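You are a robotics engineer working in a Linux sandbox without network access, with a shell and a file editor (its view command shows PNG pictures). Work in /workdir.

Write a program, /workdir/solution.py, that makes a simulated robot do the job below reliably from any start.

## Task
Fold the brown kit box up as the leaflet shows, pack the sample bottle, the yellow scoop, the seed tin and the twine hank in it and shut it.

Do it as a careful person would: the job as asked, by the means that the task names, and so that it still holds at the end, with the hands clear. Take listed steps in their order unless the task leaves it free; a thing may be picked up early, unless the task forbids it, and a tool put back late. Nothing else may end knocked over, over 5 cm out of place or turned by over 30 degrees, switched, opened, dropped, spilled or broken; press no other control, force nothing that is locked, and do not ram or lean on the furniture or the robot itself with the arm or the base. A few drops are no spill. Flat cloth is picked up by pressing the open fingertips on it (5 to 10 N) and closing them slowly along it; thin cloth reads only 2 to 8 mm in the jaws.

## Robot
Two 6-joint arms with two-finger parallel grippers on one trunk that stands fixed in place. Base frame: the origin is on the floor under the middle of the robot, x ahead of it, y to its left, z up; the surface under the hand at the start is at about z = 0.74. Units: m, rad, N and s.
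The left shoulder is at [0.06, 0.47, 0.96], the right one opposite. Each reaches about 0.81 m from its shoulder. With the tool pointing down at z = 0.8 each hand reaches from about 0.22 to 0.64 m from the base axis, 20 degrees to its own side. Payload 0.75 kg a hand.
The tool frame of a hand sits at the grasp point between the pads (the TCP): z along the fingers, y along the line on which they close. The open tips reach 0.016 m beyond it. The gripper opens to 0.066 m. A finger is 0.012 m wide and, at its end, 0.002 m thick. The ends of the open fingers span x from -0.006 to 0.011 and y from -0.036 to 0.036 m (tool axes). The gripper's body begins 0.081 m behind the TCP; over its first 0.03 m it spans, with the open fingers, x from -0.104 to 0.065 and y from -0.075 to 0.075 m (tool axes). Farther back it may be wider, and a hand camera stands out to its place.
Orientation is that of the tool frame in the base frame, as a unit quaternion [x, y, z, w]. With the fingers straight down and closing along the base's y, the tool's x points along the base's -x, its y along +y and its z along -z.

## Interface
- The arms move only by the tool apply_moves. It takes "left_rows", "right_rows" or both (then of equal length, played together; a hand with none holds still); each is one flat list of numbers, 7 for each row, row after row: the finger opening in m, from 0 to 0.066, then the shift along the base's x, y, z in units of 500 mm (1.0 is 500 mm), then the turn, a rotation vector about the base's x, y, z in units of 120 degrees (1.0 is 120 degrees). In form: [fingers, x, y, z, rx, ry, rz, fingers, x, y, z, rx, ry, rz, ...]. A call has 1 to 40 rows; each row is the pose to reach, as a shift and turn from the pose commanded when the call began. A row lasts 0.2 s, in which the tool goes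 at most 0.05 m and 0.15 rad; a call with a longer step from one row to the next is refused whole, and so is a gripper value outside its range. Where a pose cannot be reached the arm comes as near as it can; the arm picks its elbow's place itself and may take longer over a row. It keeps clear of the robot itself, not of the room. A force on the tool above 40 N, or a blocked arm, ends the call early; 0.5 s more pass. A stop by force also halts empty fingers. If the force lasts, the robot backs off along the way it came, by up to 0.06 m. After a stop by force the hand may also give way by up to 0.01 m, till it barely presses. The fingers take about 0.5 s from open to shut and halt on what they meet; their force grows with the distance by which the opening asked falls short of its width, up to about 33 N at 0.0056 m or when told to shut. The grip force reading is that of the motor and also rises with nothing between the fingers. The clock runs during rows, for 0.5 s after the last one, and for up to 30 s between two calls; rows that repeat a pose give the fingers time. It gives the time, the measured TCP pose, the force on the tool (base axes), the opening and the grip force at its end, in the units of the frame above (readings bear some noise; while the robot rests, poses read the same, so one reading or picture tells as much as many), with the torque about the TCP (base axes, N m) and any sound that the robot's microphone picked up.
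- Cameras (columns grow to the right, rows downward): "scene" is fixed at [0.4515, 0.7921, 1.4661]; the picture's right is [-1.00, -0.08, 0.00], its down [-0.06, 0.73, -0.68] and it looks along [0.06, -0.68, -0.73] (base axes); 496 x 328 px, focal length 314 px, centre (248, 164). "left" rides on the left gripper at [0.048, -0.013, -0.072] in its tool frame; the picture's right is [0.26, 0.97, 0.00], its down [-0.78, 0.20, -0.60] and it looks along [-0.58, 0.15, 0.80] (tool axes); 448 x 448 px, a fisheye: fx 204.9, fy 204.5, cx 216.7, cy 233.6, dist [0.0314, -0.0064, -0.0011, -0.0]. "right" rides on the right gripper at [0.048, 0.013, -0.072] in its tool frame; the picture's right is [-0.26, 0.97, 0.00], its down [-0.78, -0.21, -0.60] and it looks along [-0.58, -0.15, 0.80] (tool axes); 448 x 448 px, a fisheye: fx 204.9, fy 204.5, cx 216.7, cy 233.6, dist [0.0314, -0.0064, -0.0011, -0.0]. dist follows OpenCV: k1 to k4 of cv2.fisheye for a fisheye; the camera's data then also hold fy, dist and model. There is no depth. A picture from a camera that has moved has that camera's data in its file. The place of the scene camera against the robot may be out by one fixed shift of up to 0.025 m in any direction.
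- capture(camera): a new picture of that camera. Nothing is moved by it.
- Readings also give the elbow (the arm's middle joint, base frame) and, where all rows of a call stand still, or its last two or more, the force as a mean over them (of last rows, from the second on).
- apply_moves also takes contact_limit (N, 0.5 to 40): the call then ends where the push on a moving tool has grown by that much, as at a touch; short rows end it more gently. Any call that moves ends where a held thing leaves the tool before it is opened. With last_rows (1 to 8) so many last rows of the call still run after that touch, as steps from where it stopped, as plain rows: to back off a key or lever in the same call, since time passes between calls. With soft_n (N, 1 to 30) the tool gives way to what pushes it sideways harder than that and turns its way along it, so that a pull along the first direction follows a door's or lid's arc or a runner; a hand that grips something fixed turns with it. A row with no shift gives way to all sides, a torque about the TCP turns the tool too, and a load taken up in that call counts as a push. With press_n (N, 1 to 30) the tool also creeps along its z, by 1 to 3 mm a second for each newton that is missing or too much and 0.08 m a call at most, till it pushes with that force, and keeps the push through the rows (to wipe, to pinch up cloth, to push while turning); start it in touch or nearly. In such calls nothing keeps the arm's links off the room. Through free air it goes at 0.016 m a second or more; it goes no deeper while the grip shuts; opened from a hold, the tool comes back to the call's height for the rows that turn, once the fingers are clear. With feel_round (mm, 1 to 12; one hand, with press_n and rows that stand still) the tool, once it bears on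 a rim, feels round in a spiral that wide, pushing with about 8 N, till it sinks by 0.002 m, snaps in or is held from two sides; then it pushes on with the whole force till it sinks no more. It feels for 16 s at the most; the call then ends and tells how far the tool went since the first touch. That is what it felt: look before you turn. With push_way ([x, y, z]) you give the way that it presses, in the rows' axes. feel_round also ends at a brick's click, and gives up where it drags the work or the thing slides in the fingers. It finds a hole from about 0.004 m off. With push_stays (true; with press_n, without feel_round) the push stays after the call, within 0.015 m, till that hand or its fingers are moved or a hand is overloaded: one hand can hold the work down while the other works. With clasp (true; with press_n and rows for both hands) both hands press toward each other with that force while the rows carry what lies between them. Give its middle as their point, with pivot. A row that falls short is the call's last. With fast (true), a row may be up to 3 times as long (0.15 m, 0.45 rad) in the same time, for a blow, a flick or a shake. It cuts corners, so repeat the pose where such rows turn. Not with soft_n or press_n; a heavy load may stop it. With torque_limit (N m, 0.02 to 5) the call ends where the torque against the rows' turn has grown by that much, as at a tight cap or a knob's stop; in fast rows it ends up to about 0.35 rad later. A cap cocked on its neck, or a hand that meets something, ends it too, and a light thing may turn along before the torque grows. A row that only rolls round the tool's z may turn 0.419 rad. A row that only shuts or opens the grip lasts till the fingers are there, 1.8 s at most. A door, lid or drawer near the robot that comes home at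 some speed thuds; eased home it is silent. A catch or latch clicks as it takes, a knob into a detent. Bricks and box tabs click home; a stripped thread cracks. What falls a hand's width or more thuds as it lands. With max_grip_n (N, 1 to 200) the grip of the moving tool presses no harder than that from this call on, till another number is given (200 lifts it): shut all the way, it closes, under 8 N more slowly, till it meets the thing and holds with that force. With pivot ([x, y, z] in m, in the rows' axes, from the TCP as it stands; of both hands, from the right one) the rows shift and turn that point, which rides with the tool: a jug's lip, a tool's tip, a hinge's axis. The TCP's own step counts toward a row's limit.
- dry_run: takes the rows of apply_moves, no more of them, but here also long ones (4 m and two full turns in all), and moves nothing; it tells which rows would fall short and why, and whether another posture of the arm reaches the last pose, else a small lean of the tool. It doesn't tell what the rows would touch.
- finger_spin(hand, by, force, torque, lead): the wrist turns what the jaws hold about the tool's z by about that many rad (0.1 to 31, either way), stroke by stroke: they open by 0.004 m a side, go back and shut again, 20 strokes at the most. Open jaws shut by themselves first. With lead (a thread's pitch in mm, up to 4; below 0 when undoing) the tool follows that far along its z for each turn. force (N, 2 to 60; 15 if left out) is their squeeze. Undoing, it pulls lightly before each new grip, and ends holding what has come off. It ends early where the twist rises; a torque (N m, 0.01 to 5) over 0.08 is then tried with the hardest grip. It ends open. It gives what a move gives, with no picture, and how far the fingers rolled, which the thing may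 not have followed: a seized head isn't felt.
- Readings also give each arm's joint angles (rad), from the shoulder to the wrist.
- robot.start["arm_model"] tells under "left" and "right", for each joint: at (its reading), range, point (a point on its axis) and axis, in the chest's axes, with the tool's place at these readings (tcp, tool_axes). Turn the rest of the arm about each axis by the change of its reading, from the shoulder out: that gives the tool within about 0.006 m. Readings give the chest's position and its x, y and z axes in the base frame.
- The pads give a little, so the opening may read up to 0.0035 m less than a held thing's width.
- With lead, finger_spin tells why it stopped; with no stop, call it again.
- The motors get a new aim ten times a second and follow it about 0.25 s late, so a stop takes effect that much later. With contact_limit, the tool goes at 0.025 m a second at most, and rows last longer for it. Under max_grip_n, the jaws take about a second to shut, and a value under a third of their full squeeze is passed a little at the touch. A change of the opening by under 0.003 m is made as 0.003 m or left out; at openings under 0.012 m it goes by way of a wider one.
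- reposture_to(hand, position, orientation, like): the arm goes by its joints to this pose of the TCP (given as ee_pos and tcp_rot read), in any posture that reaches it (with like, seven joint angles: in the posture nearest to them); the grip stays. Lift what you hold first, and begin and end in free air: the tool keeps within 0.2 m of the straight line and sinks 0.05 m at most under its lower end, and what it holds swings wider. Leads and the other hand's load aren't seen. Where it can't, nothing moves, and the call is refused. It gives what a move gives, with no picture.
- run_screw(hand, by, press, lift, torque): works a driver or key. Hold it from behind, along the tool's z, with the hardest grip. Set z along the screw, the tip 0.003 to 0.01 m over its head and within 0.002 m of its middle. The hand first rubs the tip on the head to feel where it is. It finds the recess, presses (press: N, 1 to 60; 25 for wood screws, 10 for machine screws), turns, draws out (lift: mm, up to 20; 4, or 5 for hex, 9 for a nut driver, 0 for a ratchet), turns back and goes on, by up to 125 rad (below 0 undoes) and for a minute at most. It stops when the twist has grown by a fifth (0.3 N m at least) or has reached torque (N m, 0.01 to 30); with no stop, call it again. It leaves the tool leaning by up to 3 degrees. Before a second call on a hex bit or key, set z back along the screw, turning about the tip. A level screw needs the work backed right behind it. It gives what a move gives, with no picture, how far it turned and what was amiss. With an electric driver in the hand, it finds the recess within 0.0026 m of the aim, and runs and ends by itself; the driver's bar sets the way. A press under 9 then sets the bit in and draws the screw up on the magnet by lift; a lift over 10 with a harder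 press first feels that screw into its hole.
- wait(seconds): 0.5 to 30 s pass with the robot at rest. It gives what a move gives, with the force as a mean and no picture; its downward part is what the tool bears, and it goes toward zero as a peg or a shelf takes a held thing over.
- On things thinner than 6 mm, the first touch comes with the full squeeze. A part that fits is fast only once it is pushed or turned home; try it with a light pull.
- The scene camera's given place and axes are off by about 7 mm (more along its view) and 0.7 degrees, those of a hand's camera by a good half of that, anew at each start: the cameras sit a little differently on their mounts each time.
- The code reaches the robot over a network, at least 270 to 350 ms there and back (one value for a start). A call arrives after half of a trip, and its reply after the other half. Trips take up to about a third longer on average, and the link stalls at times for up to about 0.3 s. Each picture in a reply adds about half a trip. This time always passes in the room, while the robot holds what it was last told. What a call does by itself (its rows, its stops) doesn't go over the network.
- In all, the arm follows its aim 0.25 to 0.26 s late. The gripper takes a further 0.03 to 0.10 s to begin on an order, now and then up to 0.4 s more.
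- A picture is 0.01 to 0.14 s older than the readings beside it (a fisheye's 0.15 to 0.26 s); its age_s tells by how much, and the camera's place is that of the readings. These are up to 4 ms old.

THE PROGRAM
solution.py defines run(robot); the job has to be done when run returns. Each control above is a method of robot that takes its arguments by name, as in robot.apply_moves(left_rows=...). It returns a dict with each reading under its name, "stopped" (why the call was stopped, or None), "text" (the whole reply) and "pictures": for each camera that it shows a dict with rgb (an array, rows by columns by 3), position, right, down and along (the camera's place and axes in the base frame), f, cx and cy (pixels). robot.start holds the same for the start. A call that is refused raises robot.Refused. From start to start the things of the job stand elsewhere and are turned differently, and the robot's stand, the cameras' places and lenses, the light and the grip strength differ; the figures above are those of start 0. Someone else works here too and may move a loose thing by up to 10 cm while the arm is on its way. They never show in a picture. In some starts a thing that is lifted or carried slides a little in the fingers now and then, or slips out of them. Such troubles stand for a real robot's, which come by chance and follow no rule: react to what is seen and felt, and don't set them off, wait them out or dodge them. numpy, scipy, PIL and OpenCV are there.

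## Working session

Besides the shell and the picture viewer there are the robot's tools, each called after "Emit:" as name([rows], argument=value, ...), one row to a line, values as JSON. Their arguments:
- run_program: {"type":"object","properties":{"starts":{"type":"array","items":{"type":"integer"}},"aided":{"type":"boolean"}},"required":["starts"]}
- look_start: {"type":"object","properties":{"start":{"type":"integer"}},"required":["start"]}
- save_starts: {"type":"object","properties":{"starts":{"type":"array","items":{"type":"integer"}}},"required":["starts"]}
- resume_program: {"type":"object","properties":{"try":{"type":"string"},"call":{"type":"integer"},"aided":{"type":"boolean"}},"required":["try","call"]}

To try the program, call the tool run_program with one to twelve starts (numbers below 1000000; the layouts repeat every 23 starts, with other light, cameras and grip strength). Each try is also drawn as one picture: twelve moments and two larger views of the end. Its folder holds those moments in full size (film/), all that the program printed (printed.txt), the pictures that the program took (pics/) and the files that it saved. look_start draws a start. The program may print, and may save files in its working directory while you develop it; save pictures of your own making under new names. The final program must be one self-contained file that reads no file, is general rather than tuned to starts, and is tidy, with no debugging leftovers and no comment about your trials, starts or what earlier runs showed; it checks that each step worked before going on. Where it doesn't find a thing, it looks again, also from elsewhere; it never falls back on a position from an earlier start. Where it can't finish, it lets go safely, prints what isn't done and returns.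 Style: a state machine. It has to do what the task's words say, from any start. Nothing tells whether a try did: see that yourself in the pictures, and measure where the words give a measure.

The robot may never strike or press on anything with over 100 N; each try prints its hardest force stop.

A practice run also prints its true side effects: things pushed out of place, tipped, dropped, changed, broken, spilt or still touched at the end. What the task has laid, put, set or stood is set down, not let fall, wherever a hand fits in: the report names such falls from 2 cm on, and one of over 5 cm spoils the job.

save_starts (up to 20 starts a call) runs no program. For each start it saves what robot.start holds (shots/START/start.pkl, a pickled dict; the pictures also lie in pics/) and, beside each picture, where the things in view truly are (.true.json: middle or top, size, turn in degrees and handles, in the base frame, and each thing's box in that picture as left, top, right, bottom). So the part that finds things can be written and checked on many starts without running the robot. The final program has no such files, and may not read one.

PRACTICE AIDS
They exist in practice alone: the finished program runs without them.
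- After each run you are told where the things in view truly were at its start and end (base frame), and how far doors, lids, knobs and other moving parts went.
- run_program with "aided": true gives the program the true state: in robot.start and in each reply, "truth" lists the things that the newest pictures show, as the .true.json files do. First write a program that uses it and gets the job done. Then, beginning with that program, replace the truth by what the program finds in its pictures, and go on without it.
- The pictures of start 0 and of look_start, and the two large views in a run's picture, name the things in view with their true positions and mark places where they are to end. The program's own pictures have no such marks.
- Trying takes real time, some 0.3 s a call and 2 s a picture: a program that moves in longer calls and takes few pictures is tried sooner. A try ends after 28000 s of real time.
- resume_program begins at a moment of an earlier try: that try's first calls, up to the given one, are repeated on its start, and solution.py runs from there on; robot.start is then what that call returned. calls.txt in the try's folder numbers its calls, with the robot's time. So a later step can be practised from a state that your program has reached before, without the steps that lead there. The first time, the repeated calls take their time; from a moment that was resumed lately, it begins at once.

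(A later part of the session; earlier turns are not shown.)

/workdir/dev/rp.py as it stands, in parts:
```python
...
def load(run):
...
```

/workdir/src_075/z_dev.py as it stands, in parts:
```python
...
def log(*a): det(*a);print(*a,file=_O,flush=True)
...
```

```bash
cd /workdir && cat src/g_job.py && cat src/b_model.py
```

```text
# ------------------------------------------------------------------------------------------------ the job
class Job:
    """A state machine. Each state looks whether its step is done; if so it names the next state, else it works at the
    step once more and names itself. After trouble the hands are freed, the box is found again and the state goes on."""
    PATIENCE = 22

    def __init__(self, robot):
        self.cell = Cell(robot)
        self.box, self.packer = self.cell.box, Packer(self.cell)
        self.visits, self.tries = Counter(), Counter()
        self.clicks_before_roll = 0

    def lacking(self, names, limits):
        """Those of these creases that are not bent far enough; less is asked of one that has been worked more often."""
        return [name for name in names if self.box[name] < limits[min(self.tries[name], len(limits) - 1)]]

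    def turn_ears(self, ears):
        """Works on the first ear that is not in yet, and tells whether there was one."""
        out = self.lacking(ears, (79, 79, 79, 70))
        if out:
            self.cell.hold_down(BY_FLAP)
            self.tries[out[0]] += 1
            turn_ear(self.cell, out[0])
        return bool(out)

    def find_things(self):
        """find the blank and the goods board"""
        cell = self.cell
        cell.right.reposture(Aim(np.array([330, -310.0, 970]), DOWNWARD))
        cell.left.reposture(Aim(np.array([400, 260.0, 950]), about_z(-0.4) @ DOWNWARD))
        cell.look(cell.left, search=ANYWHERE)
        cell.board = find_board(cell)
        return self.raise_sides

    def raise_sides(self):
        """fold both sides up"""
        low = self.lacking(SIDES, (180, 86, 85, 82, 78))
        if not low:
            return self.turn_front_ears
        name = arrange(self.cell, [name for name in low if self.box[name] > 8] or low)
        if self.box[name] < FOLDS[name].keep:
            Pinch(self.cell, name).fold_up()
        else:
            self.tries[name] += 1
            Pinch(self.cell, name).press_flat(156 + 3 * self.tries[name], 25 + 3 * self.tries[name])
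        return self.raise_sides

    def turn_front_ears(self):
        """fold the front ears in"""
        return self.turn_front_ears if self.turn_ears(FRONT_EARS) else self.raise_front

    def raise_front(self):
        """fold the front wall up"""
        if self.box['front'] >= FOLDS['front'].keep:
            return self.roll_over
        self.cell.hold_down(BY_FLAP)
        curled = bend(self.box, 'inner')
        if self.box['front'] > 10 or self.tries['curl'] and curled > 42 - 3 * self.tries['curl']:
            Pinch(self.cell, 'front').fold_up()
        elif curled < FOLDS['inner'].keep:
            Pinch(self.cell, 'inner').fold_up()
        else:
            Pinch(self.cell, 'inner').curl()
            self.tries['curl'] += 1
        return self.raise_front

    def roll_over(self):
        """roll the inner wall over the ears till its tabs click"""
        cell, box = self.cell, self.box
        if box['front'] > 76:
            if cell.clicks > self.clicks_before_roll or self.tries['ridge'] > 2:
                box.lock(LOCKED)
                return self.turn_back_ears
            self.tries['ridge'] += 1
            press_ridge(cell)
        elif box['front'] < FOLDS['front'].keep - 4:
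            return self.raise_front
        else:
            cell.hold_down(BY_FLAP)
            self.clicks_before_roll = cell.clicks
            RollOver(cell).roll()
        return self.roll_over

    def turn_back_ears(self):
        """fold the back ears in"""
        return self.turn_back_ears if self.turn_ears(BACK_EARS) else self.raise_wings

    def raise_wings(self):
        """fold the lid's wings up"""
        self.cell.let_go()
        low = self.lacking(WINGS, (85, 85, 84, 83, 82, 80, 78))
        if not low:
            return self.raise_flap
        name = arrange(self.cell, [name for name in low if self.box[name] > 8] or low)
        self.tries[name] += 1
        Pinch(self.cell, name).fold_up()
        return self.raise_wings

    def raise_flap(self):
        """fold the lid's flap up"""
        if self.box['flap'] >= FOLDS['flap'].keep:
            return self.raise_back
        self.cell.hold_down(BY_RIDGE)
        Pinch(self.cell, 'flap').fold_up()
        return self.raise_flap

    def raise_back(self):
        """fold the back wall up"""
        if self.box['back'] >= 24:
            self.cell.let_go()
            return self.pack
        self.cell.hold_down(BY_RIDGE)
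        raise_back(self.cell)
        return self.raise_back

    def pack(self):
        """pack the goods"""
        if len(self.packer.packed) == len(GOODS) and self.packer.all_in():
            return self.shut_lid
        self.packer.move_one()
        return self.pack

    def shut_lid(self):
        """shut the lid"""
        if slope(self.box) < 7:
            return None
        if slope(self.box) > 45:
            self.cell.hold_down(BY_RIDGE)
        Shutting(self.cell).shut()
        return self.shut_lid

    def recover(self, trouble):
        """Frees the hands, and tells whether the box is found again."""
        cell = self.cell
        for _ in range(3):
            try:
                cell.rise(cell.left)
                if isinstance(trouble, Lost) or not cell.pin:
                    cell.park(cell.right)
                cell.survey()
                return True
            except Trouble as again:
                trouble = again
        return False

    def run(self):
        state, hopeful = self.find_things, True
        while state and hopeful:
            self.visits[state.__name__] += 1
            try:
                state = state()
            except Trouble as trouble:
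                hopeful = self.recover(trouble)
            hopeful &= max(self.visits.values()) < self.PATIENCE
        if state:
            print(f'Not done: could not {state.__doc__}, nor what follows it.')
        for arm in (self.cell.left, self.cell.right):
            try:
                self.cell.park(arm)
            except Trouble:
                print(f'The {arm.name} hand could not be parked.')


def run(robot):
    Job(robot).run()


# ------------------------------------------------------------------------------------------------ pictures
BLANK = (195, 175, 140)  # a colour between the table's and the board's, for what a picture does not show


def sample(image, pixels, order=1, outside=0):
    return map_coordinates(image, [pixels[..., 1], pixels[..., 0]], order=order, cval=outside)


class View:
    """A picture of a hand's fisheye camera, with the joints that its arm read and its place on the tool."""

    def __init__(self, arm, picture):
        self.arm, self.lens, self.rgb = arm, picture, picture['rgb']
        self.q = arm.read_joints()
        p, R = arm.forward(self.q)
        self.lever = R.T @ (np.array(picture['position']) * 1000 - p)
        self.axes = R.T @ np.array([picture['right'], picture['down'], picture['along']]).T
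        smooth = cv2.GaussianBlur(self.rgb.astype(np.float32), (0, 0), 0.7)
        self.warm = np.log((smooth[..., 0] + 25) / (smooth[..., 2] + 25))
        self.light = np.log(smooth.sum(2) + 60)
        smooth = cv2.GaussianBlur(smooth, (0, 0), 1)
        total, red, gripper = smooth.sum(2), np.log((smooth[..., 0] + 10) / (smooth[..., 1] + 10)), np.s_[300:400, 70:380]
        dark = total < np.clip(0.48 * np.percentile(total, 75), 130, 240)
        dark &= red < np.median(red[gripper][total[gripper] <= np.percentile(total[gripper], 30)]) + 0.1
        dark = cv2.dilate(cv2.morphologyEx(np.uint8(dark), cv2.MORPH_OPEN, np.ones((8, 8))), np.ones((6, 6)))
        parts = cv2.connectedComponents(np.pad(dark, 1, constant_values=1))[1]
        self.hidden = np.uint8(parts[1:-1, 1:-1] == parts[0, 0])  # the fingers, and the rim of the lens

    @cached_property
    def without_fingers(self):
        return np.where(self.hidden[..., None], np.uint8(BLANK), self.rgb)

    def project(self, points, camera):
        local = (points - camera[0]) @ camera[1]
        off = np.hypot(local[..., 0], local[..., 1])
        angle, k, lens = np.arctan2(off, local[..., 2]), self.lens['dist'], self.lens
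        scale = angle * np.polyval([*k[::-1], 1], angle * angle) / np.maximum(off, 1e-9)
        return local[..., :2] * scale[..., None] * [lens['f'], lens['fy']] + [lens['cx'], lens['cy']]

    def normals(self, points, along, outward, camera):
        """Where points of edges show, and the edges' outward normals in the picture."""
        pixels = self.project(points, camera)
        normals = unit(self.project(points + along * 0.5, camera) - pixels)[:, ::-1] * [1, -1]
        facing = (normals * (self.project(points + outward * 0.5, camera) - pixels)).sum(1)
        return pixels, normals * np.sign(facing)[:, None]

    def mount_error(self):
        """How far the camera sits off its given place, in the tool's axes, from where the open fingertips show."""
        fingers = np.array([[[1.4, -59.8, 16], [9.8, -33, 16], [-0.4, -33, 16], [-36.4, -46.1, 16]],
                            [[1.7, 68.9, 16], [9.8, 33, 16], [-0.4, 33, 16], [-32.1, 53.8, 16]]])
        edges = []
        for c in fingers * [1, -self.arm.side, 1]:
            c[:, 1] -= np.sign(c[1, 1]) * (OPEN - self.arm.gap) / 2
            for a, b, places in ((c[1], c[0], np.arange(1.5, 12)), (c[1], c[2], np.arange(2, 8.5, 0.6)),
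                                 (c[2], c[3], np.arange(2, 14, 1.2))):
                along = unit(b - a)
                out = cross(along, UP) * np.sign(cross(along, UP) @ (a - c.mean(0)))
                edges += [(a + along * t, along, out) for t in places]
        points, along, out = np.array(edges).transpose(1, 0, 2)
        camera = self.lever, self.axes
        normals = self.normals(points, along, out, camera)[1]
        total = self.rgb.astype(float).sum(2)
        light, total = gaussian_filter(np.log(total + 30), 0.6), gaussian_filter(total, 0.5)
        grid = np.arange(-9, 9.1)
        errors = np.stack(np.meshgrid(grid, grid, grid * 1.6), -1).reshape(-1, 3) @ camera[1].T
        pixels = self.project(points - errors[:, None], camera)
        contrast = sum((sample(light, pixels + d * normals) - sample(light, pixels - d * normals)).clip(-0.5, 0.7)
                       for d in (1, 2.5))
        error, across = errors[contrast.mean(1).argmax()], np.arange(-3, 3.01, 0.25)
        for _ in range(3):
            pixels = self.project(points - error, camera)
            profile = sample(total, pixels[:, None] + normals[:, None] * across[:, None])
            rise = np.gradient(profile, axis=1).clip(0) ** 2 + 1e-9
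            seen = pixels + normals * (rise @ across / rise.sum(1))[:, None]
            error = least_squares(lambda e: ((self.project(points - e, camera) - seen) * normals).sum(1), error,
                                  loss='cauchy', f_scale=0.5).x
        return error


# ------------------------------------------------------------------------------------------------ the box
# Drawn flat about the middle of its base: x toward its right side, y toward the lid.
Panel = namedtuple('Panel', 'parent hinge out corners')
THICK = 3.0
AGAINST_TABLE, AGAINST_CARD, SLOT, FLUTES = range(4)  # the kinds of edge that show in a picture


def blank_panels():
    def even(half):
        return half + [(-x, y) for x, y in half[::-1]]

    panels = {
        'base': Panel(None, (0, 0), (1, 0), even([(101.5, -66.5), (101.5, 66.5)])),
        'front': Panel('base', (0, -66.5), (0, -1), even([(102.8, -109.5), (102.8, -66.5)])),
        'top': Panel('front', (0, -109.5), (0, -1), even([(98.6, -116.5), (99, -109.5)])),
        'inner': Panel('top', (0, -116.5), (0, -1), even([(96.5, -156), (98.6, -116.5)])),
        'back': Panel('base', (0, 66.5), (0, 1), even([(102.5, 66.5), (102.5, 109.7)])),
        'lid': Panel('back', (0, 109.7), (0, 1), even([(96.6, 109.7), (96.6, 232.5)])),
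        'flap': Panel('lid', (0, 232.5), (0, 1), even([(90, 232.5), (79.5, 267.5)]))}
    for sign, hand in ((1, 'right'), (-1, 'left')):
        for name, parent, hinge, out, corners in (
                ('side', 'base', (101.5, 0), (1, 0), [(101.5, -63.3), (145, -63.3), (145, 63.3), (101.5, 63.3)]),
                ('front ear', f'{hand} side', (123, -63.3), (0, -1),
                 [(104.5, -117), (133, -117), (143, -98), (143, -63.3), (104.5, -63.3)]),
                ('back ear', f'{hand} side', (123, 63.3), (0, 1),
                 [(104.5, 63.3), (143, 63.3), (143, 95), (133, 112), (104.5, 112)]),
                ('wing', 'lid', (96.6, 185), (1, 0),
                 [(96.6, 113), (103, 116), (115, 128), (130.8, 155), (130.8, 214), (96.6, 226.5)])):
            panels[f'{hand} {name}'] = Panel(parent, (sign * hinge[0], hinge[1]), (sign * out[0], out[1]),
                                             [(sign * x, y) for x, y in corners][::sign])
    return panels


PANELS = blank_panels()
NUMBER = {name: k for k, name in enumerate(PANELS)}


def carried_by(name):
    """The numbers of a panel and of all that hang on it."""
    return [NUMBER[name]] + [k for child, panel in PANELS.items() if panel.parent == name for k in carried_by(child)]


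def blank_outline():
    """Each panel's bounding planes, points along its edges, and points on its face; a point is a row of panel
    number, place, direction of the edge and kind."""
    planes, edges, faces = [], [], []
    for k, (name, panel) in enumerate(PANELS.items()):
        corners, bounds = np.array(panel.corners, float), [(0, 0, 1, THICK), (0, 0, -1, 0)]
        for a, b in zip(corners, np.roll(corners, -1, 0)):
            length, d = np.linalg.norm(b - a), unit(b - a)
            bounds.append((d[1], -d[0], 0, d[1] * a[0] - d[0] * a[1]))
            fluted = abs(d[1]) > 0.85 and abs(a[0]) > (110 if ' ' in name else 102)
            for t in np.linspace(0, length, max(2, round(length / 4.5)) * 2 + 1)[1::2]:
                x, y = a + d * t
                on_tab = name == 'inner' and y < -155.9 and 36 < abs(x) < 76
                if 1.5 < t < length - 1.5 and (not on_tab or 42 < abs(x) < 70):
                    edges += [(k, x, y - 2.5 * on_tab, z, *d, 0, AGAINST_TABLE) for z in (0, THICK)]
                    edges += [(k, x, y, THICK / 2, *d, 0, FLUTES)] * int(fluted)
            for t in np.arange(9, length, 18):
                faces.append((k, *(a + d * t + np.array([-d[1], d[0]]) * (3 if name == 'top' else 7)), THICK))
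        planes.append(np.array(bounds, float))
    edges += [(0, sign * x, -59.35, THICK / 2, 1, 0, 0, SLOT) for sign in (1, -1) for x in np.arange(40, 72, 3.5)]
    return planes, np.array(edges), np.array(faces)


PLANES, EDGES, FACES = blank_outline()


class Shape:
    """The blank with its creases bent to given angles."""

    def __init__(self, angles):
        frames = {None: (np.eye(3), np.zeros(3))}
        for (name, panel), angle in zip(PANELS.items(), angles):
            (R, t), hinge = frames[panel.parent], np.array([*panel.hinge, THICK / 2])
< truncated lines 324-335 >
...ich panel that is."""
        reach, met = np.full(len(rays), np.inf), np.full(len(rays), -1)
        for k, planes in enumerate(PLANES):
            normals = planes[:, :3] @ self.R[k].T
            slope = normals @ rays.T
            slope[abs(slope) < 1e-9] = 1e-9
            t = (planes[:, 3] + normals @ (self.t[k] - origin))[:, None] / slope
            enter = np.where(slope < 0, t, -np.inf).max(0)
            hit = (enter < np.where(slope > 0, t, np.inf).min(0)) & (enter > 0) & (enter < reach)
            reach[hit], met[hit] = enter[hit], k
        return reach, met


class Box:
    """A Kalman filter on the edges that the hand cameras see. Its state holds the box's place, tilt and yaw, the angle
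    of each crease, and for each arm the errors of its joints and a passing rest of error in the hand's place and turn."""
    CREASES = slice(6, 6 + len(PANELS))
    ARMS = {'left': np.arange(12) + CREASES.stop, 'right': np.arange(12, 24) + CREASES.stop}
    PASSING = np.array([1.7, 1.7, 1.5, 0.45, 0.45, 0.4])

    def __init__(self):
        self.x = np.r_[440, 260, TABLE, np.zeros(27 + len(PANELS))]
        self.P = np.diag(np.r_[15, 15, 0.2, 0.1, 0.1, 5, np.zeros(len(PANELS)),
                               [1.1, 0.6, 0.8, 2.5, 1.8, 1.8, *self.PASSING] * 2] ** 2)
        self.doubts = {}  # creases that have been worked since the last look, with the angles they may now have
        self.seen_from, self.loose = {}, np.arange(len(PANELS)) > 0

    def __getitem__(self, name):
        return self.x[6 + NUMBER[name]]

    @property
    def centre(self):
        return complex(*self.x[:2])

    @property
    def yaw(self):
        return self.x[5]

    def direction(self, v):
        return about_z(math.radians(self.yaw)) @ np.r_[v, 0][:3]

    def world(self, point):
        return np.r_[self.x[:2], TABLE] + self.direction(point)

    def local(self, point):
        return about_z(-math.radians(self.yaw)) @ (point - np.r_[self.x[:2], TABLE])

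    def rim(self):
        """Points all round the panels, in the box's own axes."""
        return Shape(self.x[self.CREASES]).points(EDGES[::10])

    def assume(self, index, value, spread):
        self.x[index], self.P[index, :], self.P[:, index] = value, 0, 0
        self.P[index, index] = np.square(spread)

    def loosen(self, index, spread):
        index = np.arange(len(self.x))[index]
        self.P[index, index] += np.square(spread)

    def doubt(self, name, low, high):
        """A crease may now lie anywhere in this range; for the inner wall, its own and the wall top's together."""
        angles = np.arange(low, high + 2, 3.5)
        if name != 'inner':
            self.doubts[name] = [{name: a} for a in angles]
            return
        top, inner = self['top'], self['inner']
        self.doubts[name] = [{'top': top + part * (a - top - inner), 'inner': inner + (1 - part) * (a - top - inner)}
                             for a in angles for part in (0, 1)]

    def lock(self, angles, spread=0.5):
        """These creases are held by other panels from now on."""
        for name, angle in angles.items():
            self.assume(6 + NUMBER[name], angle, spread)
            self.loose[NUMBER[name]] = False

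    def moved(self, centre, yaw, spread):
        self.x[[0, 1, 5]] = centre.real, centre.imag, yaw
        self.loosen([0, 1, 5], [spread, spread, spread / 2])

    def errors(self, arm, x):
        own = x[self.ARMS[arm.name]]
        return np.radians(own[:6]), own[6:9], turned(np.radians(own[9:]))

    def eye(self, view, x):
        """The camera's place and axes in the base frame."""
        error, shift, twist = self.errors(view.arm, x)
        p, R = view.arm.forward(view.q + error)
        return p + shift + twist @ R @ view.lever, twist @ R @ view.axes

    def camera(self, view, x):
        """The camera's place and axes in the box's frame."""
        R = turned(np.radians([x[3], x[4], 0])) @ about_z(math.radians(x[5]))
        place, axes = self.eye(view, x)
        return R.T @ (place - x[:3]), R.T @ axes

    def edges(self, view, x):
        """The points of the outline that should show: their rows, pixels, normals and what lies behind them."""
        shape, camera = Shape(x[self.CREASES]), self.camera(view, x)
        points = shape.points(EDGES)
        clear = sample(view.hidden, view.project(points, camera), 0, 1) == 0
        rows, points = EDGES[clear], points[clear]
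        ray, along = points - camera[0], shape.directions(rows, rows[:, 4:7])
        distance, side = np.linalg.norm(ray, axis=1), unit(np.cross(ray, along))
        reach, met = (a.reshape(2, -1) for a in shape.cast(camera[0], unit(np.r_[ray - side * 0.4, ray + side * 0.4])))
        near, far, flip = reach.min(0), reach.max(0), reach[0] > reach[1]
        side[flip] *= -1
        seen = (np.where(flip, met[1], met[0]) == rows[:, 0]) & (abs(near - distance) < 3)
        beyond = shape.cast(camera[0], unit(ray + side * (1 + distance[:, None] * 0.022)))[0]
        facing = -(shape.directions(rows, np.cross(rows[:, 4:7], UP)) * ray).sum(1) / distance
        kind = np.select([(rows[:, 7] == SLOT) & (near > distance - 5),
                          (rows[:, 7] == FLUTES) & seen & (facing > np.maximum(0.4, distance / 210)), rows[:, 7] > 0,
                          seen & np.isinf(far) & np.isinf(beyond), seen & np.isfinite(far) & (far > distance + 7)],
                         [SLOT, FLUTES, -1, AGAINST_TABLE, AGAINST_CARD], -1)
        ok = (kind >= 0) & (ray @ camera[1][:, 2] > 0.3 * distance) & (abs((ray * along).sum(1)) < 0.97 * distance)
        return rows[ok], *view.normals(points[ok], along[ok], side[ok], camera), kind[ok]

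    @staticmethod
    def response(view, pixels, normals, kind, reach):
        """How much each place along the normals looks like the edge sought, from 0 to 1."""
        across = np.arange(-reach - 3, reach + 3.01, 0.5)
        line, along = pixels[:, None] + normals[:, None] * across[:, None], normals[:, None, ::-1] * [1, -1]
        warm, light = (sum(sample(image, line + along * d) for d in (-1.5, 0, 1.5)) / 3
                       for image in (view.warm, view.light))
        dark_line = np.minimum(light[:, :-12], light[:, 12:]) - light[:, 6:-6]
        strength = np.choose(kind[:, None], [(warm[:, 4:-8] - warm[:, 8:-4]) / 0.12,
                                             abs(light[:, 4:-8] - light[:, 8:-4]) / 0.2, dark_line / 0.25, 0]).clip(0)
        cut = kind == FLUTES
        run = np.array([sample(view.light, line[cut] + along[cut] * d) for d in np.arange(-6, 6.1, 1.5)])
        ripple = abs(run[:-2] + run[2:] - 2 * run[1:-1]).mean(0)
        strength[cut] = (gaussian_filter(ripple, (0, 3))[:, 6:-6] - 0.015).clip(0) / 0.05
        return across[6:-6], np.where(sample(view.hidden, line[:, 6:-6], 0, 1) > 0, 0, strength / (1 + strength))

    def evidence(self, views, x, reach):
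        """Grows with each edge that shows where this state puts it, and falls with each that does not."""
        total = 0
        for view in views:
            _, pixels, normals, kind = self.edges(view, x)
            if len(kind):
                found = self.response(view, pixels, normals, kind, reach)[1].max(1).clip(0, 0.55)
                total += (found - np.choose(kind, [0.28, 0.2, 0.2, 0.2])).sum()
        return total

    def matches(self, view, x, reach, skip):
        rows, pixels, normals, kind = self.edges(view, x)
        across, strength = self.response(view, pixels, normals, kind, reach)
        j = (strength * (1 - 0.3 * (across / reach) ** 2))[:, 1:-1].argmax(1) + 1
        before, best, after = (strength[np.arange(len(j)), j + d] for d in (-1, 0, 1))
        fine = np.clip(0.5 * (before - after) / np.minimum(before - 2 * best + after, -1e-9), -1, 1)
        weight = np.choose(kind, [1, 0.5, 1, 0.6]) * np.minimum(1, best * 2) * (best > 0.2) * ~np.isin(rows[:, 0], skip)
        return rows, pixels + normals * (across[j] + 0.5 * fine)[:, None], normals, weight, kind

    def update(self, views, reaches, skip=(), start=None):
        """Pulls the model's edges onto the pictures'; tells how many points fit, and what share of the sure ones."""
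        x, prior = (self.x if start is None else start).copy(), np.linalg.inv(self.P + 1e-6 * np.eye(len(self.x)))
        for reach in reaches:
            found = [self.matches(view, x, reach, skip) for view in views]

            def misses(state):
                shape = Shape(state[self.CREASES])
                return np.concatenate([((view.project(shape.points(rows), self.camera(view, state)) - seen)
                                        * normals).sum(1) for view, (rows, seen, normals, *_) in zip(views, found)])

            miss, step = misses(x), np.zeros(len(x))
            J = np.zeros((len(miss), len(x)))
            for i in np.concatenate([np.arange(self.CREASES.stop)] + [self.ARMS[view.arm.name] for view in views]):
                J[:, i] = (misses(x + 0.01 * (np.arange(len(x)) == i)) - miss) / 0.01
            weight, kind = (np.concatenate([own[i] for own in found]) for i in (3, 4))
            for scale in np.repeat(np.maximum([reach / 2, reach / 4, reach / 7], [0.8, 0.6, 0.5]), 3):
                w = weight / (1 + ((miss + J @ step) / scale) ** 2) / max(scale, 1) ** 2
                information = prior + J.T @ (J * w[:, None])
                step = np.linalg.solve(information, prior @ (self.x - x) - J.T @ (w * miss))
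            x += step
        self.x, self.P = x, np.linalg.inv(information)
        fits, sure = (abs(miss + J @ step) < 1.2) & (weight > 0), kind != AGAINST_CARD
        return int(fits.sum()), (fits[sure].sum() + 3) / (sure.sum() + 5)

    def places_like(self, view, reach, turn, step):
        """The few places and yaws, within reach and turn of the present one, where the box best covers card colour."""
        inside = Shape(self.x[self.CREASES]).points(FACES)
        plan = np.zeros((140, 140), np.uint8)
        for k, panel in enumerate(PANELS.values()):
            corners = Shape(self.x[self.CREASES]).points(np.array([(k, *c, 0) for c in panel.corners]))
            cv2.fillConvexPoly(plan, np.int32(np.round(corners[:, :2] / 5 + 70)), 1)
        ring = np.argwhere(cv2.dilate(plan, np.ones((7, 7))) > cv2.dilate(plan, np.ones((3, 3))))[::7, ::-1]
        points = np.r_[inside, np.c_[(ring - 70) * 5, np.zeros(len(ring))]]
        vote = np.r_[np.ones(len(inside)), -np.ones(len(ring))]
        warm = view.warm[view.hidden == 0]
        card = np.clip((view.warm - np.clip(np.percentile(warm, 3), -0.2, 0.3) - 0.3) / 0.12, -1, 1) * (view.hidden == 0)
        grid = np.arange(-reach, reach + 1, step)
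        centres, scores = (self.centre + grid + 1j * grid[:, None]).ravel(), []
        yaws = self.yaw + np.arange(-turn, turn + 0.1, step / 2.5)
        for yaw in yaws:
            flat = centres[:, None] + spin(yaw) * (points[:, 0] + 1j * points[:, 1])
            world = np.stack([flat.real, flat.imag, np.broadcast_to(points[:, 2] + TABLE, flat.shape)], -1)
            scores.append(sample(card, view.project(world, self.eye(view, self.x)), 0) @ vote)
        scores, best = np.array(scores), []
        for _ in range(3):
            i, j = np.unravel_index(scores.argmax(), scores.shape)
            best.append((centres[j], yaws[i]))
            scores[np.ix_(abs(wrap(yaws - yaws[i])) < step * 2, abs(centres - centres[j]) < step * 4)] = -np.inf
        return best

    def likely(self, views, choices, count):
        """The states in which the best few, unlike choices for some creases are taken."""
        states = np.tile(self.x, (len(choices), 1))
        for state, choice in zip(states, choices):
            state[[6 + NUMBER[name] for name in choice]] = list(choice.values())
        scores = [self.evidence(views, state, 3) - 0.01 * abs(state - self.x).sum() for state in states]
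        best = []
        for state in states[np.argsort(scores)[::-1]]:
            if all(abs(state - other).max() > 8 for other in best):
                best.append(state)
        return best[:count]

    def fit(self, views):
        """Fits the panels that were left alone, then tries the doubted creases through their ranges and fits all."""
        if not self.doubts:
            quality = self.update(views, (14, 9, 6, 4, 2.5, 2))
            return [(self.evidence(views, self.x, 1.5), *quality, self.x, self.P)]
        first, *others = self.doubts.values()
        doubted = {name: value for choices in self.doubts.values() for name, value in choices[len(choices) // 2].items()}
        for name, value in doubted.items():
            self.assume(6 + NUMBER[name], value, 8)
        x, P, results = self.x.copy(), self.P.copy(), []
        self.update(views, (14, 8, 4), [k for name in doubted for k in carried_by(name)])
        for self.x in self.likely(views, first, 3):
            for choices in others:
                self.x = self.likely(views, choices, 1)[0]
            start, self.P = self.x, P
            self.x = np.r_[x[:6], start[self.CREASES], x[self.CREASES.stop:]]
            quality = self.update(views, (7, 5, 4, 3, 2.5, 2), start=start)
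            results.append((self.evidence(views, self.x, 1.5), *quality, self.x, self.P))
        return results

    def drift(self, views, rocking):
        """What may have changed unnoticed since the last look."""
        self.loosen([0, 1, 5], [2, 2, 1])
        self.assume([2, 3, 4], [TABLE, 0, 0], [4, 3, 3] if rocking else [0.3, 0.2, 0.2])
        self.loosen(self.CREASES, self.loose * np.where(abs(self.x[self.CREASES]) > 3, 2, 0.3))
        for view in views:
            joints, passing = np.split(self.ARMS[view.arm.name], 2)
            stays = np.ones(len(self.x))
            stays[passing] = left = math.exp(-0.15 - 2 * abs(view.q - self.seen_from.get(view.arm, view.q)).max())
            self.x, self.P = self.x * stays, self.P * np.outer(stays, stays)
            self.loosen(passing, self.PASSING * math.sqrt(1 - left ** 2))
            self.loosen(joints, 0.04)
            self.seen_from[view.arm] = view.q

    def observe(self, views, search, rocking=False):
        """Brings the state up to date. Where the edges don't fit, the box is looked for within the search's reach."""
        self.drift(views, rocking)
        x, P, results = self.x, self.P, []

        def attempt(place):
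            self.x, self.P = x.copy(), P.copy()
            if place:
                self.moved(*place, 5)
            results.extend(self.fit(views))
            results.sort(key=lambda result: -result[0])
            self.x, self.P = x, P
            return results[0][1] >= 25 and results[0][2] > 0.7

        if not attempt(None):
            any(attempt(place) for place in self.places_like(views[0], *search))
        _, count, share, x, P = results[0]
        if count < 12 or share < 0.5:
            raise Lost('the box does not show where it should')
        self.x, self.P, self.doubts = x, P, {}
```

```bash
cd /workdir && cat fk/n10.py && diff fk/d_fold_exp.py src/d_fold.py
```

```text
# the whole front from flat, with T/I strength ratios
from n6 import *
RAT=[0.8,1.0,1.15,1.25,1.35,1.45]
def one(a):
    P,seed=a;out=[];r=np.random.default_rng(seed+99);rat=P.get('rat') or RAT[seed%6]
    with contextlib.redirect_stdout(io.StringIO()):
        lo=P.get('side',86);sets=dict(sideR=r.uniform(lo,lo+4),sideL=r.uniform(lo,lo+4),fearR=86+r.uniform(-2,2),fearL=86+r.uniform(-2,2))
        G,job,cell=world(seed,PLACE['inner'][0],sets,P,k=dict(top=rat**.5,inner=rat**-.5,front=r.uniform(.85,1.15)),M=r.uniform(1.15,1.55));f=G['fake'];G['WATCH']=['front','top','inner'];box=cell.box
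        if P.get('trace'): f.trace=lambda f:cell.robot.n in P['trace'] and G['det']('      ',G['OPT']['more'](),tips(G,cell))
        state=job.raise_front
        for _ in range(12):
            if state==job.turn_back_ears or P.get('upto') and job.tries['curl']: break
            t=f.d.time
            try: state=state()
            except G['Trouble'] as e: out.append('X');job.recover(e)
            a=f.angles()
            if f.d.time>t: out.append('ok' if f.clicked else (f"F{a['front']:.0f}" if a['front']>3 else '')+f"T{a['top']:.0f}I{a['inner']:.0f}")
    if P.get('show'): print(open('det.txt').read())
    return f'{rat}:'+'>'.join(out)+'!'*f.stops,f.top,f.d.time,f.clicked
def study(sets,seeds=range(6)):
    with Pool(2) as pool:
        for P in sets:
            r=pool.map(one,[(P,s) for s in seeds],1)
            print(sum(x[3] for x in r),' '.join(x[0] for x in r),f'F{np.mean([x[1] for x in r]):.0f} t{np.mean([x[2] for x in r]):.0f}',P,flush=True)
if __name__=='__main__': exec(sys.argv[1])
240c240
<         self.box.doubt(self.name, 0 if rest < 70 else 10, max(rest + 20, self.angle + 5))
---
>         self.box.doubt(self.name, 0 if rest < 70 else 10, max([self.angle + 5] + [kept(row.angle) + 20 for row in self.rows]))
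319,321c319,320
<             D = PP.get('d', 21)
<             hand.go(*way, cut.aim((-D, 3), 0, gap, inward=inward, down=4, rows=4),
<                     cut.aim((-D, 3), 0, gap, inward=inward, down=15, rows=2), HOLD)
---
>             hand.go(*way, cut.aim((-21, 3), 0, gap, inward=inward, down=4, rows=4),
>                     cut.aim((-21, 3), 0, gap, inward=inward, down=15, rows=2), HOLD)
325c324
<             if self.depth < D + 6:
---
>             if self.depth < 27:
327c326
<             way = [cut.aim((-D, 5), 0, gap, inward=2, rows=2), cut.aim((4 - D, 6), 0, gap, rows=2)]
---
>             way = [cut.aim((-21, 5), 0, gap, inward=2, rows=2), cut.aim((-17, 6), 0, gap, rows=2)]
332,334c331,332
<         """Creases the narrow wall top rather than the inner wall that hangs on it: the outer fingertip squeezes that
<         wall close to its crease, and the hand rolls, which draws it upward while bending it over."""
<         hand, tilts = self.hand, np.linspace(PP.get('t0',0), PP.get('e2',40), 13)
---
>         """Creases the narrow wall top rather than the inner wall that hangs on it: the hand rolls with its jaws still,
>         which draws the edge upward while bending it over."""
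336,337c334
<         gap = self.depth + PP.get('n',6)
<         self.rows = [self.Row(90, 0, gap)]
---
>         self.rows, tilts = [self.row(angle, 50) for angle in (100, 116)], np.linspace(0, 50, 13)
339,345c336,341
<         hand.go(self.aim(0, 42, down=PP.get('dc',21), inward=6), self.aim(tilts[0], gap + 4, down=PP.get('dc',21), inward=7, rows=4),
<                 *(self.aim(tilt, gap, grip=gap - PP.get('tight',9), down=PP.get('down',16), inward=PP.get('inw',12)) for tilt in (tilts[0], *tilts)), HOLD, grip_n=PP.get('sq',15))
<         gap = hand.gap
<         self.anchor(gap)
<         hand.go(*(self.aim(tilt, gap + 8 - tilt / 8, down=10, inward=2) for tilt in tilts[::-2]),
<                 self.aim(0, min(OPEN, self.depth + 40), down=6, rows=5), self.aim(0, OPEN, 8, rows=2), grip_n=FULL_GRIP)
<         self.box.doubts['inner'] = [{'top': top, 'inner': inner} for inner in (2, 20, 38) for top in np.arange(38 - inner, 70, 3.5)]
---
>         for _, _, gap in self.rows:
>             self.hand.go(*(self.aim(tilt, gap, grip=gap - 1.5, down=16, inward=5) for tilt in (0, 0, *tilts)), HOLD)
>             self.anchor(gap)
>             self.hand.go(*(self.aim(tilt, gap + 8 - tilt / 10, down=10, inward=2) for tilt in tilts[::-2]))
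>         self.hand.go(self.aim(0, min(OPEN, self.depth + 40), down=6, rows=3), self.aim(0, OPEN, 8, rows=2))
>         self.box.doubts['inner'] = [{'top': top, 'inner': inner} for top in np.arange(14, 66, 3.5) for inner in (2, 22)]
375a372
>         box.doubt(name, -55, 100)
417,418d413
<         s0, g1, g2, g3, g4 = PP.get('gs', (18, 32, 29, 25.5, 22))
<         z1, z3, z4 = PP.get('zs', (34, 32, 28))
422c417
<             return cut.aim(wall_point(box['front'], box['top'], box['inner'], s0) + [clear, up], -42, g1)
---
>             return cut.aim(wall_point(box['front'], box['top'], box['inner'], 24) + [clear, up], -42, 40)
425c420
<         first, last = complex(*wall_point(box['front'], box['top'], box['inner'], s0)), 3.7 + 33j - g1 * spin(-42)
---
>         first, last = complex(*wall_point(box['front'], box['top'], box['inner'], 24)), -26 + 60j
428,430c423,425
<         hand.go(*(cut.aim((p.real, p.imag), -42, g1, inward=1 + 4.5 * part, down=4 * part) for p, part in arc),
<                 aim((3, 33), -42, g1, 0, more_down=-2), aim((2.2, z1), PP.get('t2', -22), g2, 0), HOLD, speed=8)
<         self.trim((2.2, z1), PP.get('t2', -22), g2, 0)
---
>         hand.go(*(cut.aim((p.real, p.imag), -42, 40, inward=1 + 4.5 * part, down=4 * part) for p, part in arc),
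>                 aim((3, 33), -42, 40, 0, more_down=-2), aim((2.2, 34), -18, 38, 0), HOLD, speed=8)
>         self.trim((2.2, 34), -18, 38, 0)
432,433c427,428
<         md, mi = PP.get('md', 9), PP.get('mi', 0)
<         hand.go(aim((2.2, z3), -4, g3, -0.6, mi, md, rows=3), aim((3.5, z4), PP.get('t4', 8), g4, -0.6, mi, md, rows=3), HOLD, speed=8)
---
>         hand.go(aim((2.2, 31), -7, 34.5, -0.4), aim((2.2, 26), 0, 29, -0.6, rows=3), HOLD, speed=8)
>         self.trim((2.2, 26), 0, 29, -0.6)
```

```bash
cd /workdir && cat dev/rp.py | head -60; grep -n "fric\|My\|self.M\b\|M=" dev/fake.py | head -30; cat fk/n6.py | head -30; ls runs | tail -42 | tr '\n' ' '
```

```text
# replay helpers for logs of the src/ program
import pickle,glob,sys,os,numpy as np
G={'__name__':'rp'}
for f in sorted(glob.glob('/workdir/src/[a-g]_*.py')): exec(compile(open(f).read(),f,'exec'),G)
globals().update({k:v for k,v in G.items() if not k.startswith('__')})
np.set_printoptions(precision=1,suppress=True,linewidth=200)
TR={'front':'front wall','top':'wall top','inner':'inner wall','back':'back wall','lid':'lid','flap':'lid flap',**{n:n.replace('wing','lid wing') for n in PANELS if ' ' in n}}
def short(k): return ''.join(w[0] for w in k.split()) if ' ' in k else {'front':'F','top':'T','inner':'I','back':'B','lid':'L'}.get(k,k)
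class R0: pass
def load(run):
    L=pickle.load(open(f'/workdir/runs/{run}/log.pkl','rb'));T={};last=None
    for rec in L:
        if rec['pic']['rgb'].ndim<3: rec['pic']['rgb']=np.ascontiguousarray(cv2.imdecode(rec['pic']['rgb'],1)[...,::-1])
        now={t['name'].replace('brown kit box ',''):t for t in rec['truth'] or []};T.update(now);rec['T']=dict(T);rec['fresh']=set(now)
        b=now.get('brown kit box');rec['box']=None
        if b: rec['box']=(b['centre'][0]*1000,b['centre'][1]*1000,b['yaw'],b.get('tilt',0))
        elif 'inside top' in now:
            t=now['inside top'];y=np.radians(t['yaw']);rec['box']=(t['centre'][0]*1000+1.5*np.sin(y),t['centre'][1]*1000-1.5*np.cos(y),t['yaw'],t.get('tilt',0))
        rec['box']=last=rec['box'] or last
        rec['ang']={k:T[w]['now'] for k,w in TR.items() if w in T}
    return L
def view_of(rec):
    rig=R0();rig.reply=rec['last'];arm=Arm(rig,rec['cam']);v=View(arm,rec['pic']);v.lever=v.lever+rec['mount'];return v
def true_x(rec,x):
    x=x.copy();x[:2]=rec['box'][:2];x[2:5]=TABLE,0,0;x[5]+=wrap(rec['box'][2]-x[5])
    for k,a in rec['ang'].items(): x[6+NUMBER[k]]=a
    return x
def draw(v,box,x,scale=2,colour=(0,255,0),im=None):
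    if im is None: im=cv2.resize(v.rgb[...,::-1],None,fx=scale,fy=scale,interpolation=cv2.INTER_CUBIC)
    rows,px,n,kind=box.edges(v,x)
    for p,k in zip(px,kind): cv2.circle(im,tuple(np.int32((p+0.5)*scale)),1,colour,-1)
    return im
17:        j=f'<joint name="{n}" axis="{o[1]} {-o[0]} 0" armature="6e-5" damping="0.004" solreffriction="0.004 1" solimpfriction="0.99 0.999 0.001"/>' if parent else '<freejoint name="base"/>'
26:            a+=f'<body pos="{f(pos[i])}" gravcomp="1"><inertial pos="0 0 .05" mass=".3" diaginertia=".001 .001 .001"/><joint name="{h}{i}" axis="{f(ax[i])}" armature="{KJ[i]*0.002}" damping="{KJ[i]*0.1}" frictionloss="{FRIC[i]}" solimpfriction="0.99 0.999 0.001"/>'
30:            a+=f'<body gravcomp="1"><joint name="{h}f{k}" type="slide" axis="0 {k} 0" armature="1" damping="200" range="0 .033" solreflimit="0.004 1"/><geom name="{h}f{k}" type="mesh" mesh="fin{k}" mass=".05" contype="2" conaffinity="1" priority="1" friction="{mut}"/></body>'
34:<default><geom density="170" friction="{mu}" solref="0.004 1" solimp="0.98 0.995 0.001"/></default><asset>{mesh}</asset>
37:    def __init__(s,c=(0.44,0.35),yaw=156,sets={},mu=0.6,mut=0.75,M=1.3,grip=30,hands={},seed=0,film=0,k={},click=False,shown=1.15):
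40:        s.rest=np.array([sets.get(n,sets.get(n.rstrip('LR'),0.)) for n in NAMES[1:]],float);d.qpos[s.Q]=np.radians(s.rest+[sets.get(n.rstrip('LR')+'+',0) for n in NAMES[1:]]);m.dof_frictionloss[s.V]=0.07*s.M0
# folds from flat till kept, under random conditions; prints sets after each fold_up, stops, time
import sys,io,contextlib;sys.path.insert(0,'/workdir/fk')
from new import *
from multiprocessing import Pool
BEFORE={'inner':dict(side=84,fear=86),'front':dict(side=88,fear=86,inner=27,top=36),'flap':dict(side=88,fear=88,bear=85,wing=88,front=90,top=90,inner=90)}
PLACE={'right side':[((.48,.25),72),((.48,.30),115)],'right wing':[((.60,.22),72),((.58,.36),115)],'inner':[((.442,.343),155)],'front':[((.442,.343),155)],'flap':[((.38,.205),-16)]}
def world(seed,place,sets,P,click=False,**kw):
    r=np.random.default_rng(seed);c,yaw=place
    W=dict(M=r.uniform(1.1,1.7),mut=r.uniform(.6,.75),mu=r.uniform(.55,.7),k=dict(top=r.uniform(.96,1.1)),shown=r.uniform(.9,1.15));W.update(kw)
    G=make(f'p{os.getpid()}',c=c,yaw=yaw,sets=sets,click=click,**W);F=G['FOLDS']
    for n in F: F[n]=F[n]._replace(**{k:v for k,v in P.items() if k in F[n]._fields and n==P.get('name',n)})
    G.get('PP',{}).update(P)
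    job=G['Job'](G['Tap'](G['fake']));cell=job.cell;G['CELL'].append(cell);cell.look(cell.left);L=cell.left
    L.unsure=False;L.command=G['fake'].A['left']['cmd'][0]*1000,G['fake'].A['left']['cmd'][1]
    q=L.inverse(np.array([470,400,760.]),G['DOWNWARD']);e=np.radians(r.normal(size=6)*[0,.2,.3,1.2,1,.7])*P.get('err',1)
    L.correct(e,L.forward(q)[0]-L.forward(q+e)[0]+r.normal(size=3)*[1,1,1.5]*P.get('err',1),np.eye(3))
    cell.bring=lambda *a:0;cell.board=G['Place'](450-250j,0,750)
    return G,job,cell
def tips(G,cell):
    f=G['fake'];b=f.d.body('left');R=b.xmat.reshape(3,3);B=f.d.body('base');g=f.d.qpos[f.A['left']['f']];Rb=B.xmat.reshape(3,3)
    return ' '.join(','.join(f'{x:.1f}' for x in Rb.T@(b.xpos+R@[.0047,k*g,.016]-B.xpos)*1000+[0,0,1.5]) for k in(-1,1))+' F'+','.join(f'{x:.0f}' for x in Rb.T@f.true('left')[:3])+' R'+','.join(f'{x:.0f}' for x in Rb.T@f.wrench('left')[:3])
def one(a):
    P,name,seed=a;out=[]
    with contextlib.redirect_stdout(io.StringIO()):
        G,job,cell=world(seed,PLACE[name][seed%len(PLACE[name])],BEFORE.get(name,{}),P,name=='flap')
        G['WATCH']={'right side':['sideR'],'right wing':['wingR'],'flap':['flap']}.get(name,['front','top','inner'])
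        if P.get('trace'): G['fake'].trace=lambda f:G['job'].cell.robot.n in P['trace'] and G['det']('      ',G['OPT']['more'](),tips(G,cell));G['job']=job
        for k in range(3):
            try:
                if name in BEFORE: cell.hold_down(G['BY_RIDGE' if name=='flap' else 'BY_FLAP'])
068_start17 068_start3 068_start7 069_start0 069_start1 069_start10 069_start17 069_start19 069_start2 069_start3 069_start4 069_start5 069_start6 069_start7 069_start8 070_start0 071_start10 071_start3 072_start23 072_start24 072_start25 072_start27 072_start28 072_start33 072_start42 073_start27 074_start46 074_start47 074_start48 074_start49 074_start50 074_start51 074_start52 074_start53 075_start54 075_start55 075_start56 075_start57 075_start58 075_start59 075_start60 075_start61 
```

```bash
cd /workdir && sed -n 1,75p src/c_cell.py; cat dev/replay.py | head -50
```

```text
# ------------------------------------------------------------------------------------------------ the work place
NEARBY, AROUND, ANYWHERE = (24, 10, 4), (130, 50, 10), (182, 180, 14)  # searches for the box: reach, turn and step
INNER, MIDDLE, OUTER = -1, 0, 1

# Where on the box the right hand holds it down, leaning by how much and reaching how far, and where the box then lies.
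Hold = namedtuple('Hold', 'spot tilt reach centre yaw')
BY_FLAP, BY_RIDGE = Hold((0, 250, 3), 38, 712, 440 + 345j, 156), Hold((30, -63, 46), 44, 692, 380 + 205j, -16)


class Section:
    """The upright plane across a crease, in which the jaws close: u runs outward from the crease, and z up. The
    camera's side of the hand faces one way or the other along the crease; a tilt leans the hand's top inward."""

    def __init__(self, at, out, facing, centre, yaw):
        self.at, self.local_out, self.facing = at, out, facing
        self.place(centre, yaw)

    def place(self, centre, yaw):
        origin, out = centre + spin(yaw) * complex(*self.at), spin(yaw) * complex(*self.local_out)
        self.origin, self.out = np.array([origin.real, origin.imag, TABLE]), np.array([out.real, out.imag, 0])
        self.along = cross(UP, self.out) * self.facing

    def follow(self, box):
        self.place(box.centre, box.yaw)

    def aim(self, point, tilt, gap, tip=INNER, grip=None, down=0, inward=0, rows=1, bear=None):
        """Puts a fingertip on the point (u, z) when the jaws are `gap` apart, and pushes with it, or with the point
        `bear` between the two tips."""
        R = tool_axes(self.along, self.out * sin(tilt) - UP * cos(tilt))
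        on, through = (TIPS + [0, self.facing * side * gap / 2, 0] for side in (tip, tip if bear is None else bear))
        return aim_at(self.origin + self.out * point[0] + UP * point[1], R, on, gap if grip is None else grip, rows,
                      -UP * down - self.out * inward, through)

    def tips(self, arm):
        """Where the inner and the outer fingertip are."""
        return [np.array([(p - self.origin) @ self.out, p[2] - self.origin[2]]) for p in arm.fingertips()[::self.facing]]

    def tilt(self, arm):
        z = arm.pose()[1][:, 2]
        return bearing((-z[2], z @ self.out))


class Cell(Rig):
    """The robot together with what it knows of the things before it."""

    def __init__(self, robot):
        super().__init__(robot)
        self.box, self.board, self.mounts = Box(), None, {}

    def view(self, arm):
        view = View(arm, self.robot.capture(camera=arm.name)['pictures'][arm.name])
        if arm not in self.mounts:
            self.mounts[arm] = view.mount_error()
        view.lever = view.lever + self.mounts[arm]
        return view

    def look(self, *arms, search=NEARBY, rocking=False):
        self.box.observe([self.view(arm) for arm in arms], search, rocking)
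        for arm in arms:
            arm.correct(*self.box.errors(arm, self.box.x))

    def headroom(self):
        """The height at which a hand passes over the box."""
        return TABLE + max(85, self.box.rim()[:, 2].max() + 38)

    def clear_height(self, arm):
        """The same, but lower for a hand that is on the near side of the lid."""
        behind = self.box.local(arm.aim.p)[1] > 60 and arm is self.left
        return self.headroom() if behind else TABLE + 95

    def off_board(self, points):
        """How far points lie outside the goods board; under 0 on it."""
        local = (points - self.board.centre) / spin(self.board.yaw)
# replays a log through the present tracker; the box's place is loosened as given
from rp import *
import time
def replay(run,show=0):
    L=load(run);b=Box();arms={};errs=[];prev=None
    for i,rec in enumerate(L):
        if 'x' not in rec: continue
        v=view_of(rec);arms.setdefault(rec['cam'],v.arm).rig.reply=rec['last'];v.arm=arms[rec['cam']]
        if prev is not None:
            d=rec['x0'][[0,1,5]]-prev['x'][[0,1,5]]
            if abs(d).max()>1 and rec['box']: b.moved(complex(*rec['box'][:2])+4,b.yaw+d[2],6)
            elif rec['tag'] in('leave','lift','fold_up','roll','survey'):
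                mv=complex(*rec['box'][:2])-complex(*prev['box'][:2]) if rec['box'] and prev['box'] else 0
                b.moved(b.centre+mv*0.7,b.yaw,5)
        b.doubts=dict(rec['doubts']);x,P=b.x.copy(),b.P.copy();msg=''
        try: b.observe([v],rec['search'],rec['rocking'])
        except Lost: msg='LOST'
        if rec['rocking']: b.x[b.CREASES.stop:],b.P=x[b.CREASES.stop:],P;b.loosen([0,1,5],[3,3,1])
        prev=rec
        if rec['box']:
            d=b.centre-complex(*rec['box'][:2]);bad={short(k):round(b[k]-a) for k,a in rec['ang'].items() if abs(b[k]-a)>6 and TR[k] in rec['fresh'] and k not in('top','inner')}
            if not rec['rocking']: errs.append([abs(d),max([0]+[abs(b[k]-rec['ang'][k]) for k in SIDES if TR[k] in rec['fresh']])])
            if show and (abs(d)>14 or msg or show>1 and bad): print(i,rec['tag'],msg,f'{d.real:.0f},{d.imag:.0f}',bad,b.x[b.ARMS['left'][:6]] if i%10==0 else '')
    print(run,len(errs),np.percentile(errs,[50,90,100],axis=0).T.tolist().__repr__()[:0],np.percentile(errs,[50,90,100],axis=0).T.ravel(),b.x[b.ARMS['left'][:6]])
if __name__=='__main__':
    for run in sys.argv[1:]: replay(run,int(os.environ.get('V',0)))
```

```bash
cd /workdir/dev && cat > t_split.py <<'EOF'
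from rp import *
DB=[]
for run in sorted(os.listdir('/workdir/runs')):
    if run<'071' or not os.path.exists(f'/workdir/runs/{run}/log.pkl'): continue
    L=load(run);idx=[i for i,r in enumerate(L) if r['tag']=='scoop']
    if not idx: continue
    i0=idx[0];out=[]
    for i in range(i0-2,min(i0+12,len(L))):
        r=L[i]
        if 'x' not in r or 'top' not in r['ang']: continue
        DB.append((run,i,i-i0,r))
        if i-i0<3: out.append(f"{r['tag'][:5]} {r['ang']['top']:.0f}/{r['ang']['inner']:.0f}~{r['x'][8]:.0f}/{r['x'][9]:.0f}")
        if r['tag']=='roll': out.append(f"END {r['ang']['front']:.0f} {r['ang']['top']:.0f}/{r['ang']['inner']:.0f}");break
    print(run,' | '.join(out))
pickle.dump(DB,open('/tmp/split.pkl','wb'))
EOF
python t_split.py; sed -n 37,48p fake.py | cut -c1-330
```

```text
    def __init__(s,c=(0.44,0.35),yaw=156,sets={},mu=0.6,mut=0.75,M=1.3,grip=30,hands={},seed=0,film=0,k={},click=False,shown=1.15):
        s.m=m=mujoco.MjModel.from_xml_string(fake_xml(mu,mut));s.d=d=mujoco.MjData(m);s.rng=np.random.default_rng(seed);s.gs=grip;s.own={};s.shown=shown;s.top=0;s.cap=200;s.film=film;s.frames=[];s.next=0
        s.J=np.array([m.joint(n).id for n in NAMES[1:]]);s.Q=m.jnt_qposadr[s.J];s.V=m.jnt_dofadr[s.J];s.M0=np.array([CLEN[n.rstrip('LR')]*M/1000*k.get(n,1) for n in NAMES[1:]])
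        s.rest=np.array([sets.get(n,sets.get(n.rstrip('LR'),0.)) for n in NAMES[1:]],float);d.qpos[s.Q]=np.radians(s.rest+[sets.get(n.rstrip('LR')+'+',0) for n in NAMES[1:]]);m.dof_frictionloss[s.V]=0.07*s.M0
        d.qpos[:7]=[c[0],c[1],0.7415,math.cos(rad(yaw/2)),0,0,math.sin(rad(yaw/2))];s.A={};s.hard=0;s.stops=0;s.clicked=False;s.peak=s.rest.copy()
        for h in SH:
            p,R=hands.get(h,(np.array([0.38,0.25*-SG[h],0.95]),DOWN));q=ik(h,p,R);i=m.joint(h+'0');a=m.actuator(h+'0').id
            s.A[h]=dict(q=slice(i.qposadr[0],i.qposadr[0]+6),f=i.qposadr[0]+6,a=a,qc=q-sag(h,q),g=0.066);A=s.A[h];A['cmd']=fk(h,A['qc'])
            d.qpos[A['q']]=q;d.qpos[A['f']:A['f']+2]=0.033
        goal=s.rest.copy();k=IDX['front']-1
        if click:
            s.clicked=TrueTraceback (most recent call last):
  File "/workdir/dev/t_split.py", line 5, in <module>
    L=load(run);idx=[i for i,r in enumerate(L) if r['tag']=='scoop']
  File "/workdir/dev/rp.py", line 13, in load
    if rec['pic']['rgb'].ndim<3: rec['pic']['rgb']=np.ascontiguousarray(cv2.imdecode(rec['pic']['rgb'],1)[...,::-1])
       ~~~^^^^^^^
KeyError: 'pic'
```

```bash
cd /workdir/dev && sed -i "s/    L=load(run);idx/    try: L=load(run)\n    except KeyError: continue\n    idx/" t_split.py && python t_split.py; df -h /workdir | tail -1
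```

```text
074_start46 fold_ 7/15~5/16 | leave 7/15~6/15 | scoop 7/15~6/14 | scoop 25/38~8/15 | leave 42/20~37/24 | END 90 78/101
074_start47 land 16/2~7/10 | leave 20/3~6/17 | scoop 20/3~8/13 | scoop 55/14~4/11 | scoop 49/10~5/11 | END 89 79/100
074_start48 fold_ 7/13~4/17 | leave 7/13~5/15 | scoop 7/13~5/13 | scoop 32/35~5/12 | leave 44/17~42/18
074_start49 fold_ 17/2~3/18 | leave 17/2~5/15 | scoop 17/2~6/10 | scoop 54/13~8/11 | scoop 48/9~9/12 | END 89 78/100
074_start50 fold_ 9/12~6/14 | leave 9/12~8/13 | scoop 9/12~8/11 | scoop 35/32~8/11 | scoop 31/27~10/11 | END 90 78/100
074_start51 fold_ 6/14~3/16 | leave 6/14~4/15 | scoop 6/14~5/14 | scoop 32/37~4/13 | scoop 28/32~6/13 | END 90 77/102
074_start52 fold_ 6/17~11/10 | leave 6/17~11/9 | scoop 6/17~10/11 | scoop 30/42~8/9 | scoop 27/38~9/8 | END 90 76/102
074_start53 land 4/17~11/8 | leave 4/24~16/8 | scoop 4/24~14/11 | scoop 18/54~13/10 | scoop 15/49~13/10 | END 49 5/76
075_start54 fold_ 4/17~-1/22 | leave 4/17~1/20 | scoop 4/17~2/18 | scoop 24/45~1/17 | scoop 22/40~1/17 | END 52 11/74
075_start55 land 16/3~12/5 | leave 21/4~10/16 | scoop 21/4~12/12 | scoop 51/14~15/13 | scoop 48/11~19/39 | END 89 80/99
075_start56 fold_ 10/13~16/4 | leave 10/13~16/4 | scoop 10/13~15/6 | scoop 33/32~18/44 | leave 46/15~50/9 | END 89 79/100
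075_start58 fold_ 4/17~3/18 | leave 4/17~4/17 | scoop 4/17~4/15 | scoop 21/45~4/15 | surve 21/45~7/16
075_start59 fold_ 9/12~4/16 | leave 9/12~5/15 | scoop 9/12~6/13 | scoop 31/30~8/54 | leave 45/14~49/8 | END 90 78/101
075_start60 fold_ 7/15~-0/21 | leave 7/15~1/19 | scoop 7/15~2/16 | scoop 26/37~2/16 | leave 42/20~36/22 | END 89 79/100
075_start61 land 8/11~7/11 | leave 11/17~10/14 | scoop 11/17~11/14 | scoop 30/38~10/13 | leave 45/19~39/24 | END 90 78/101
/dev/vda        252G  4.5G   77G   6% /
```

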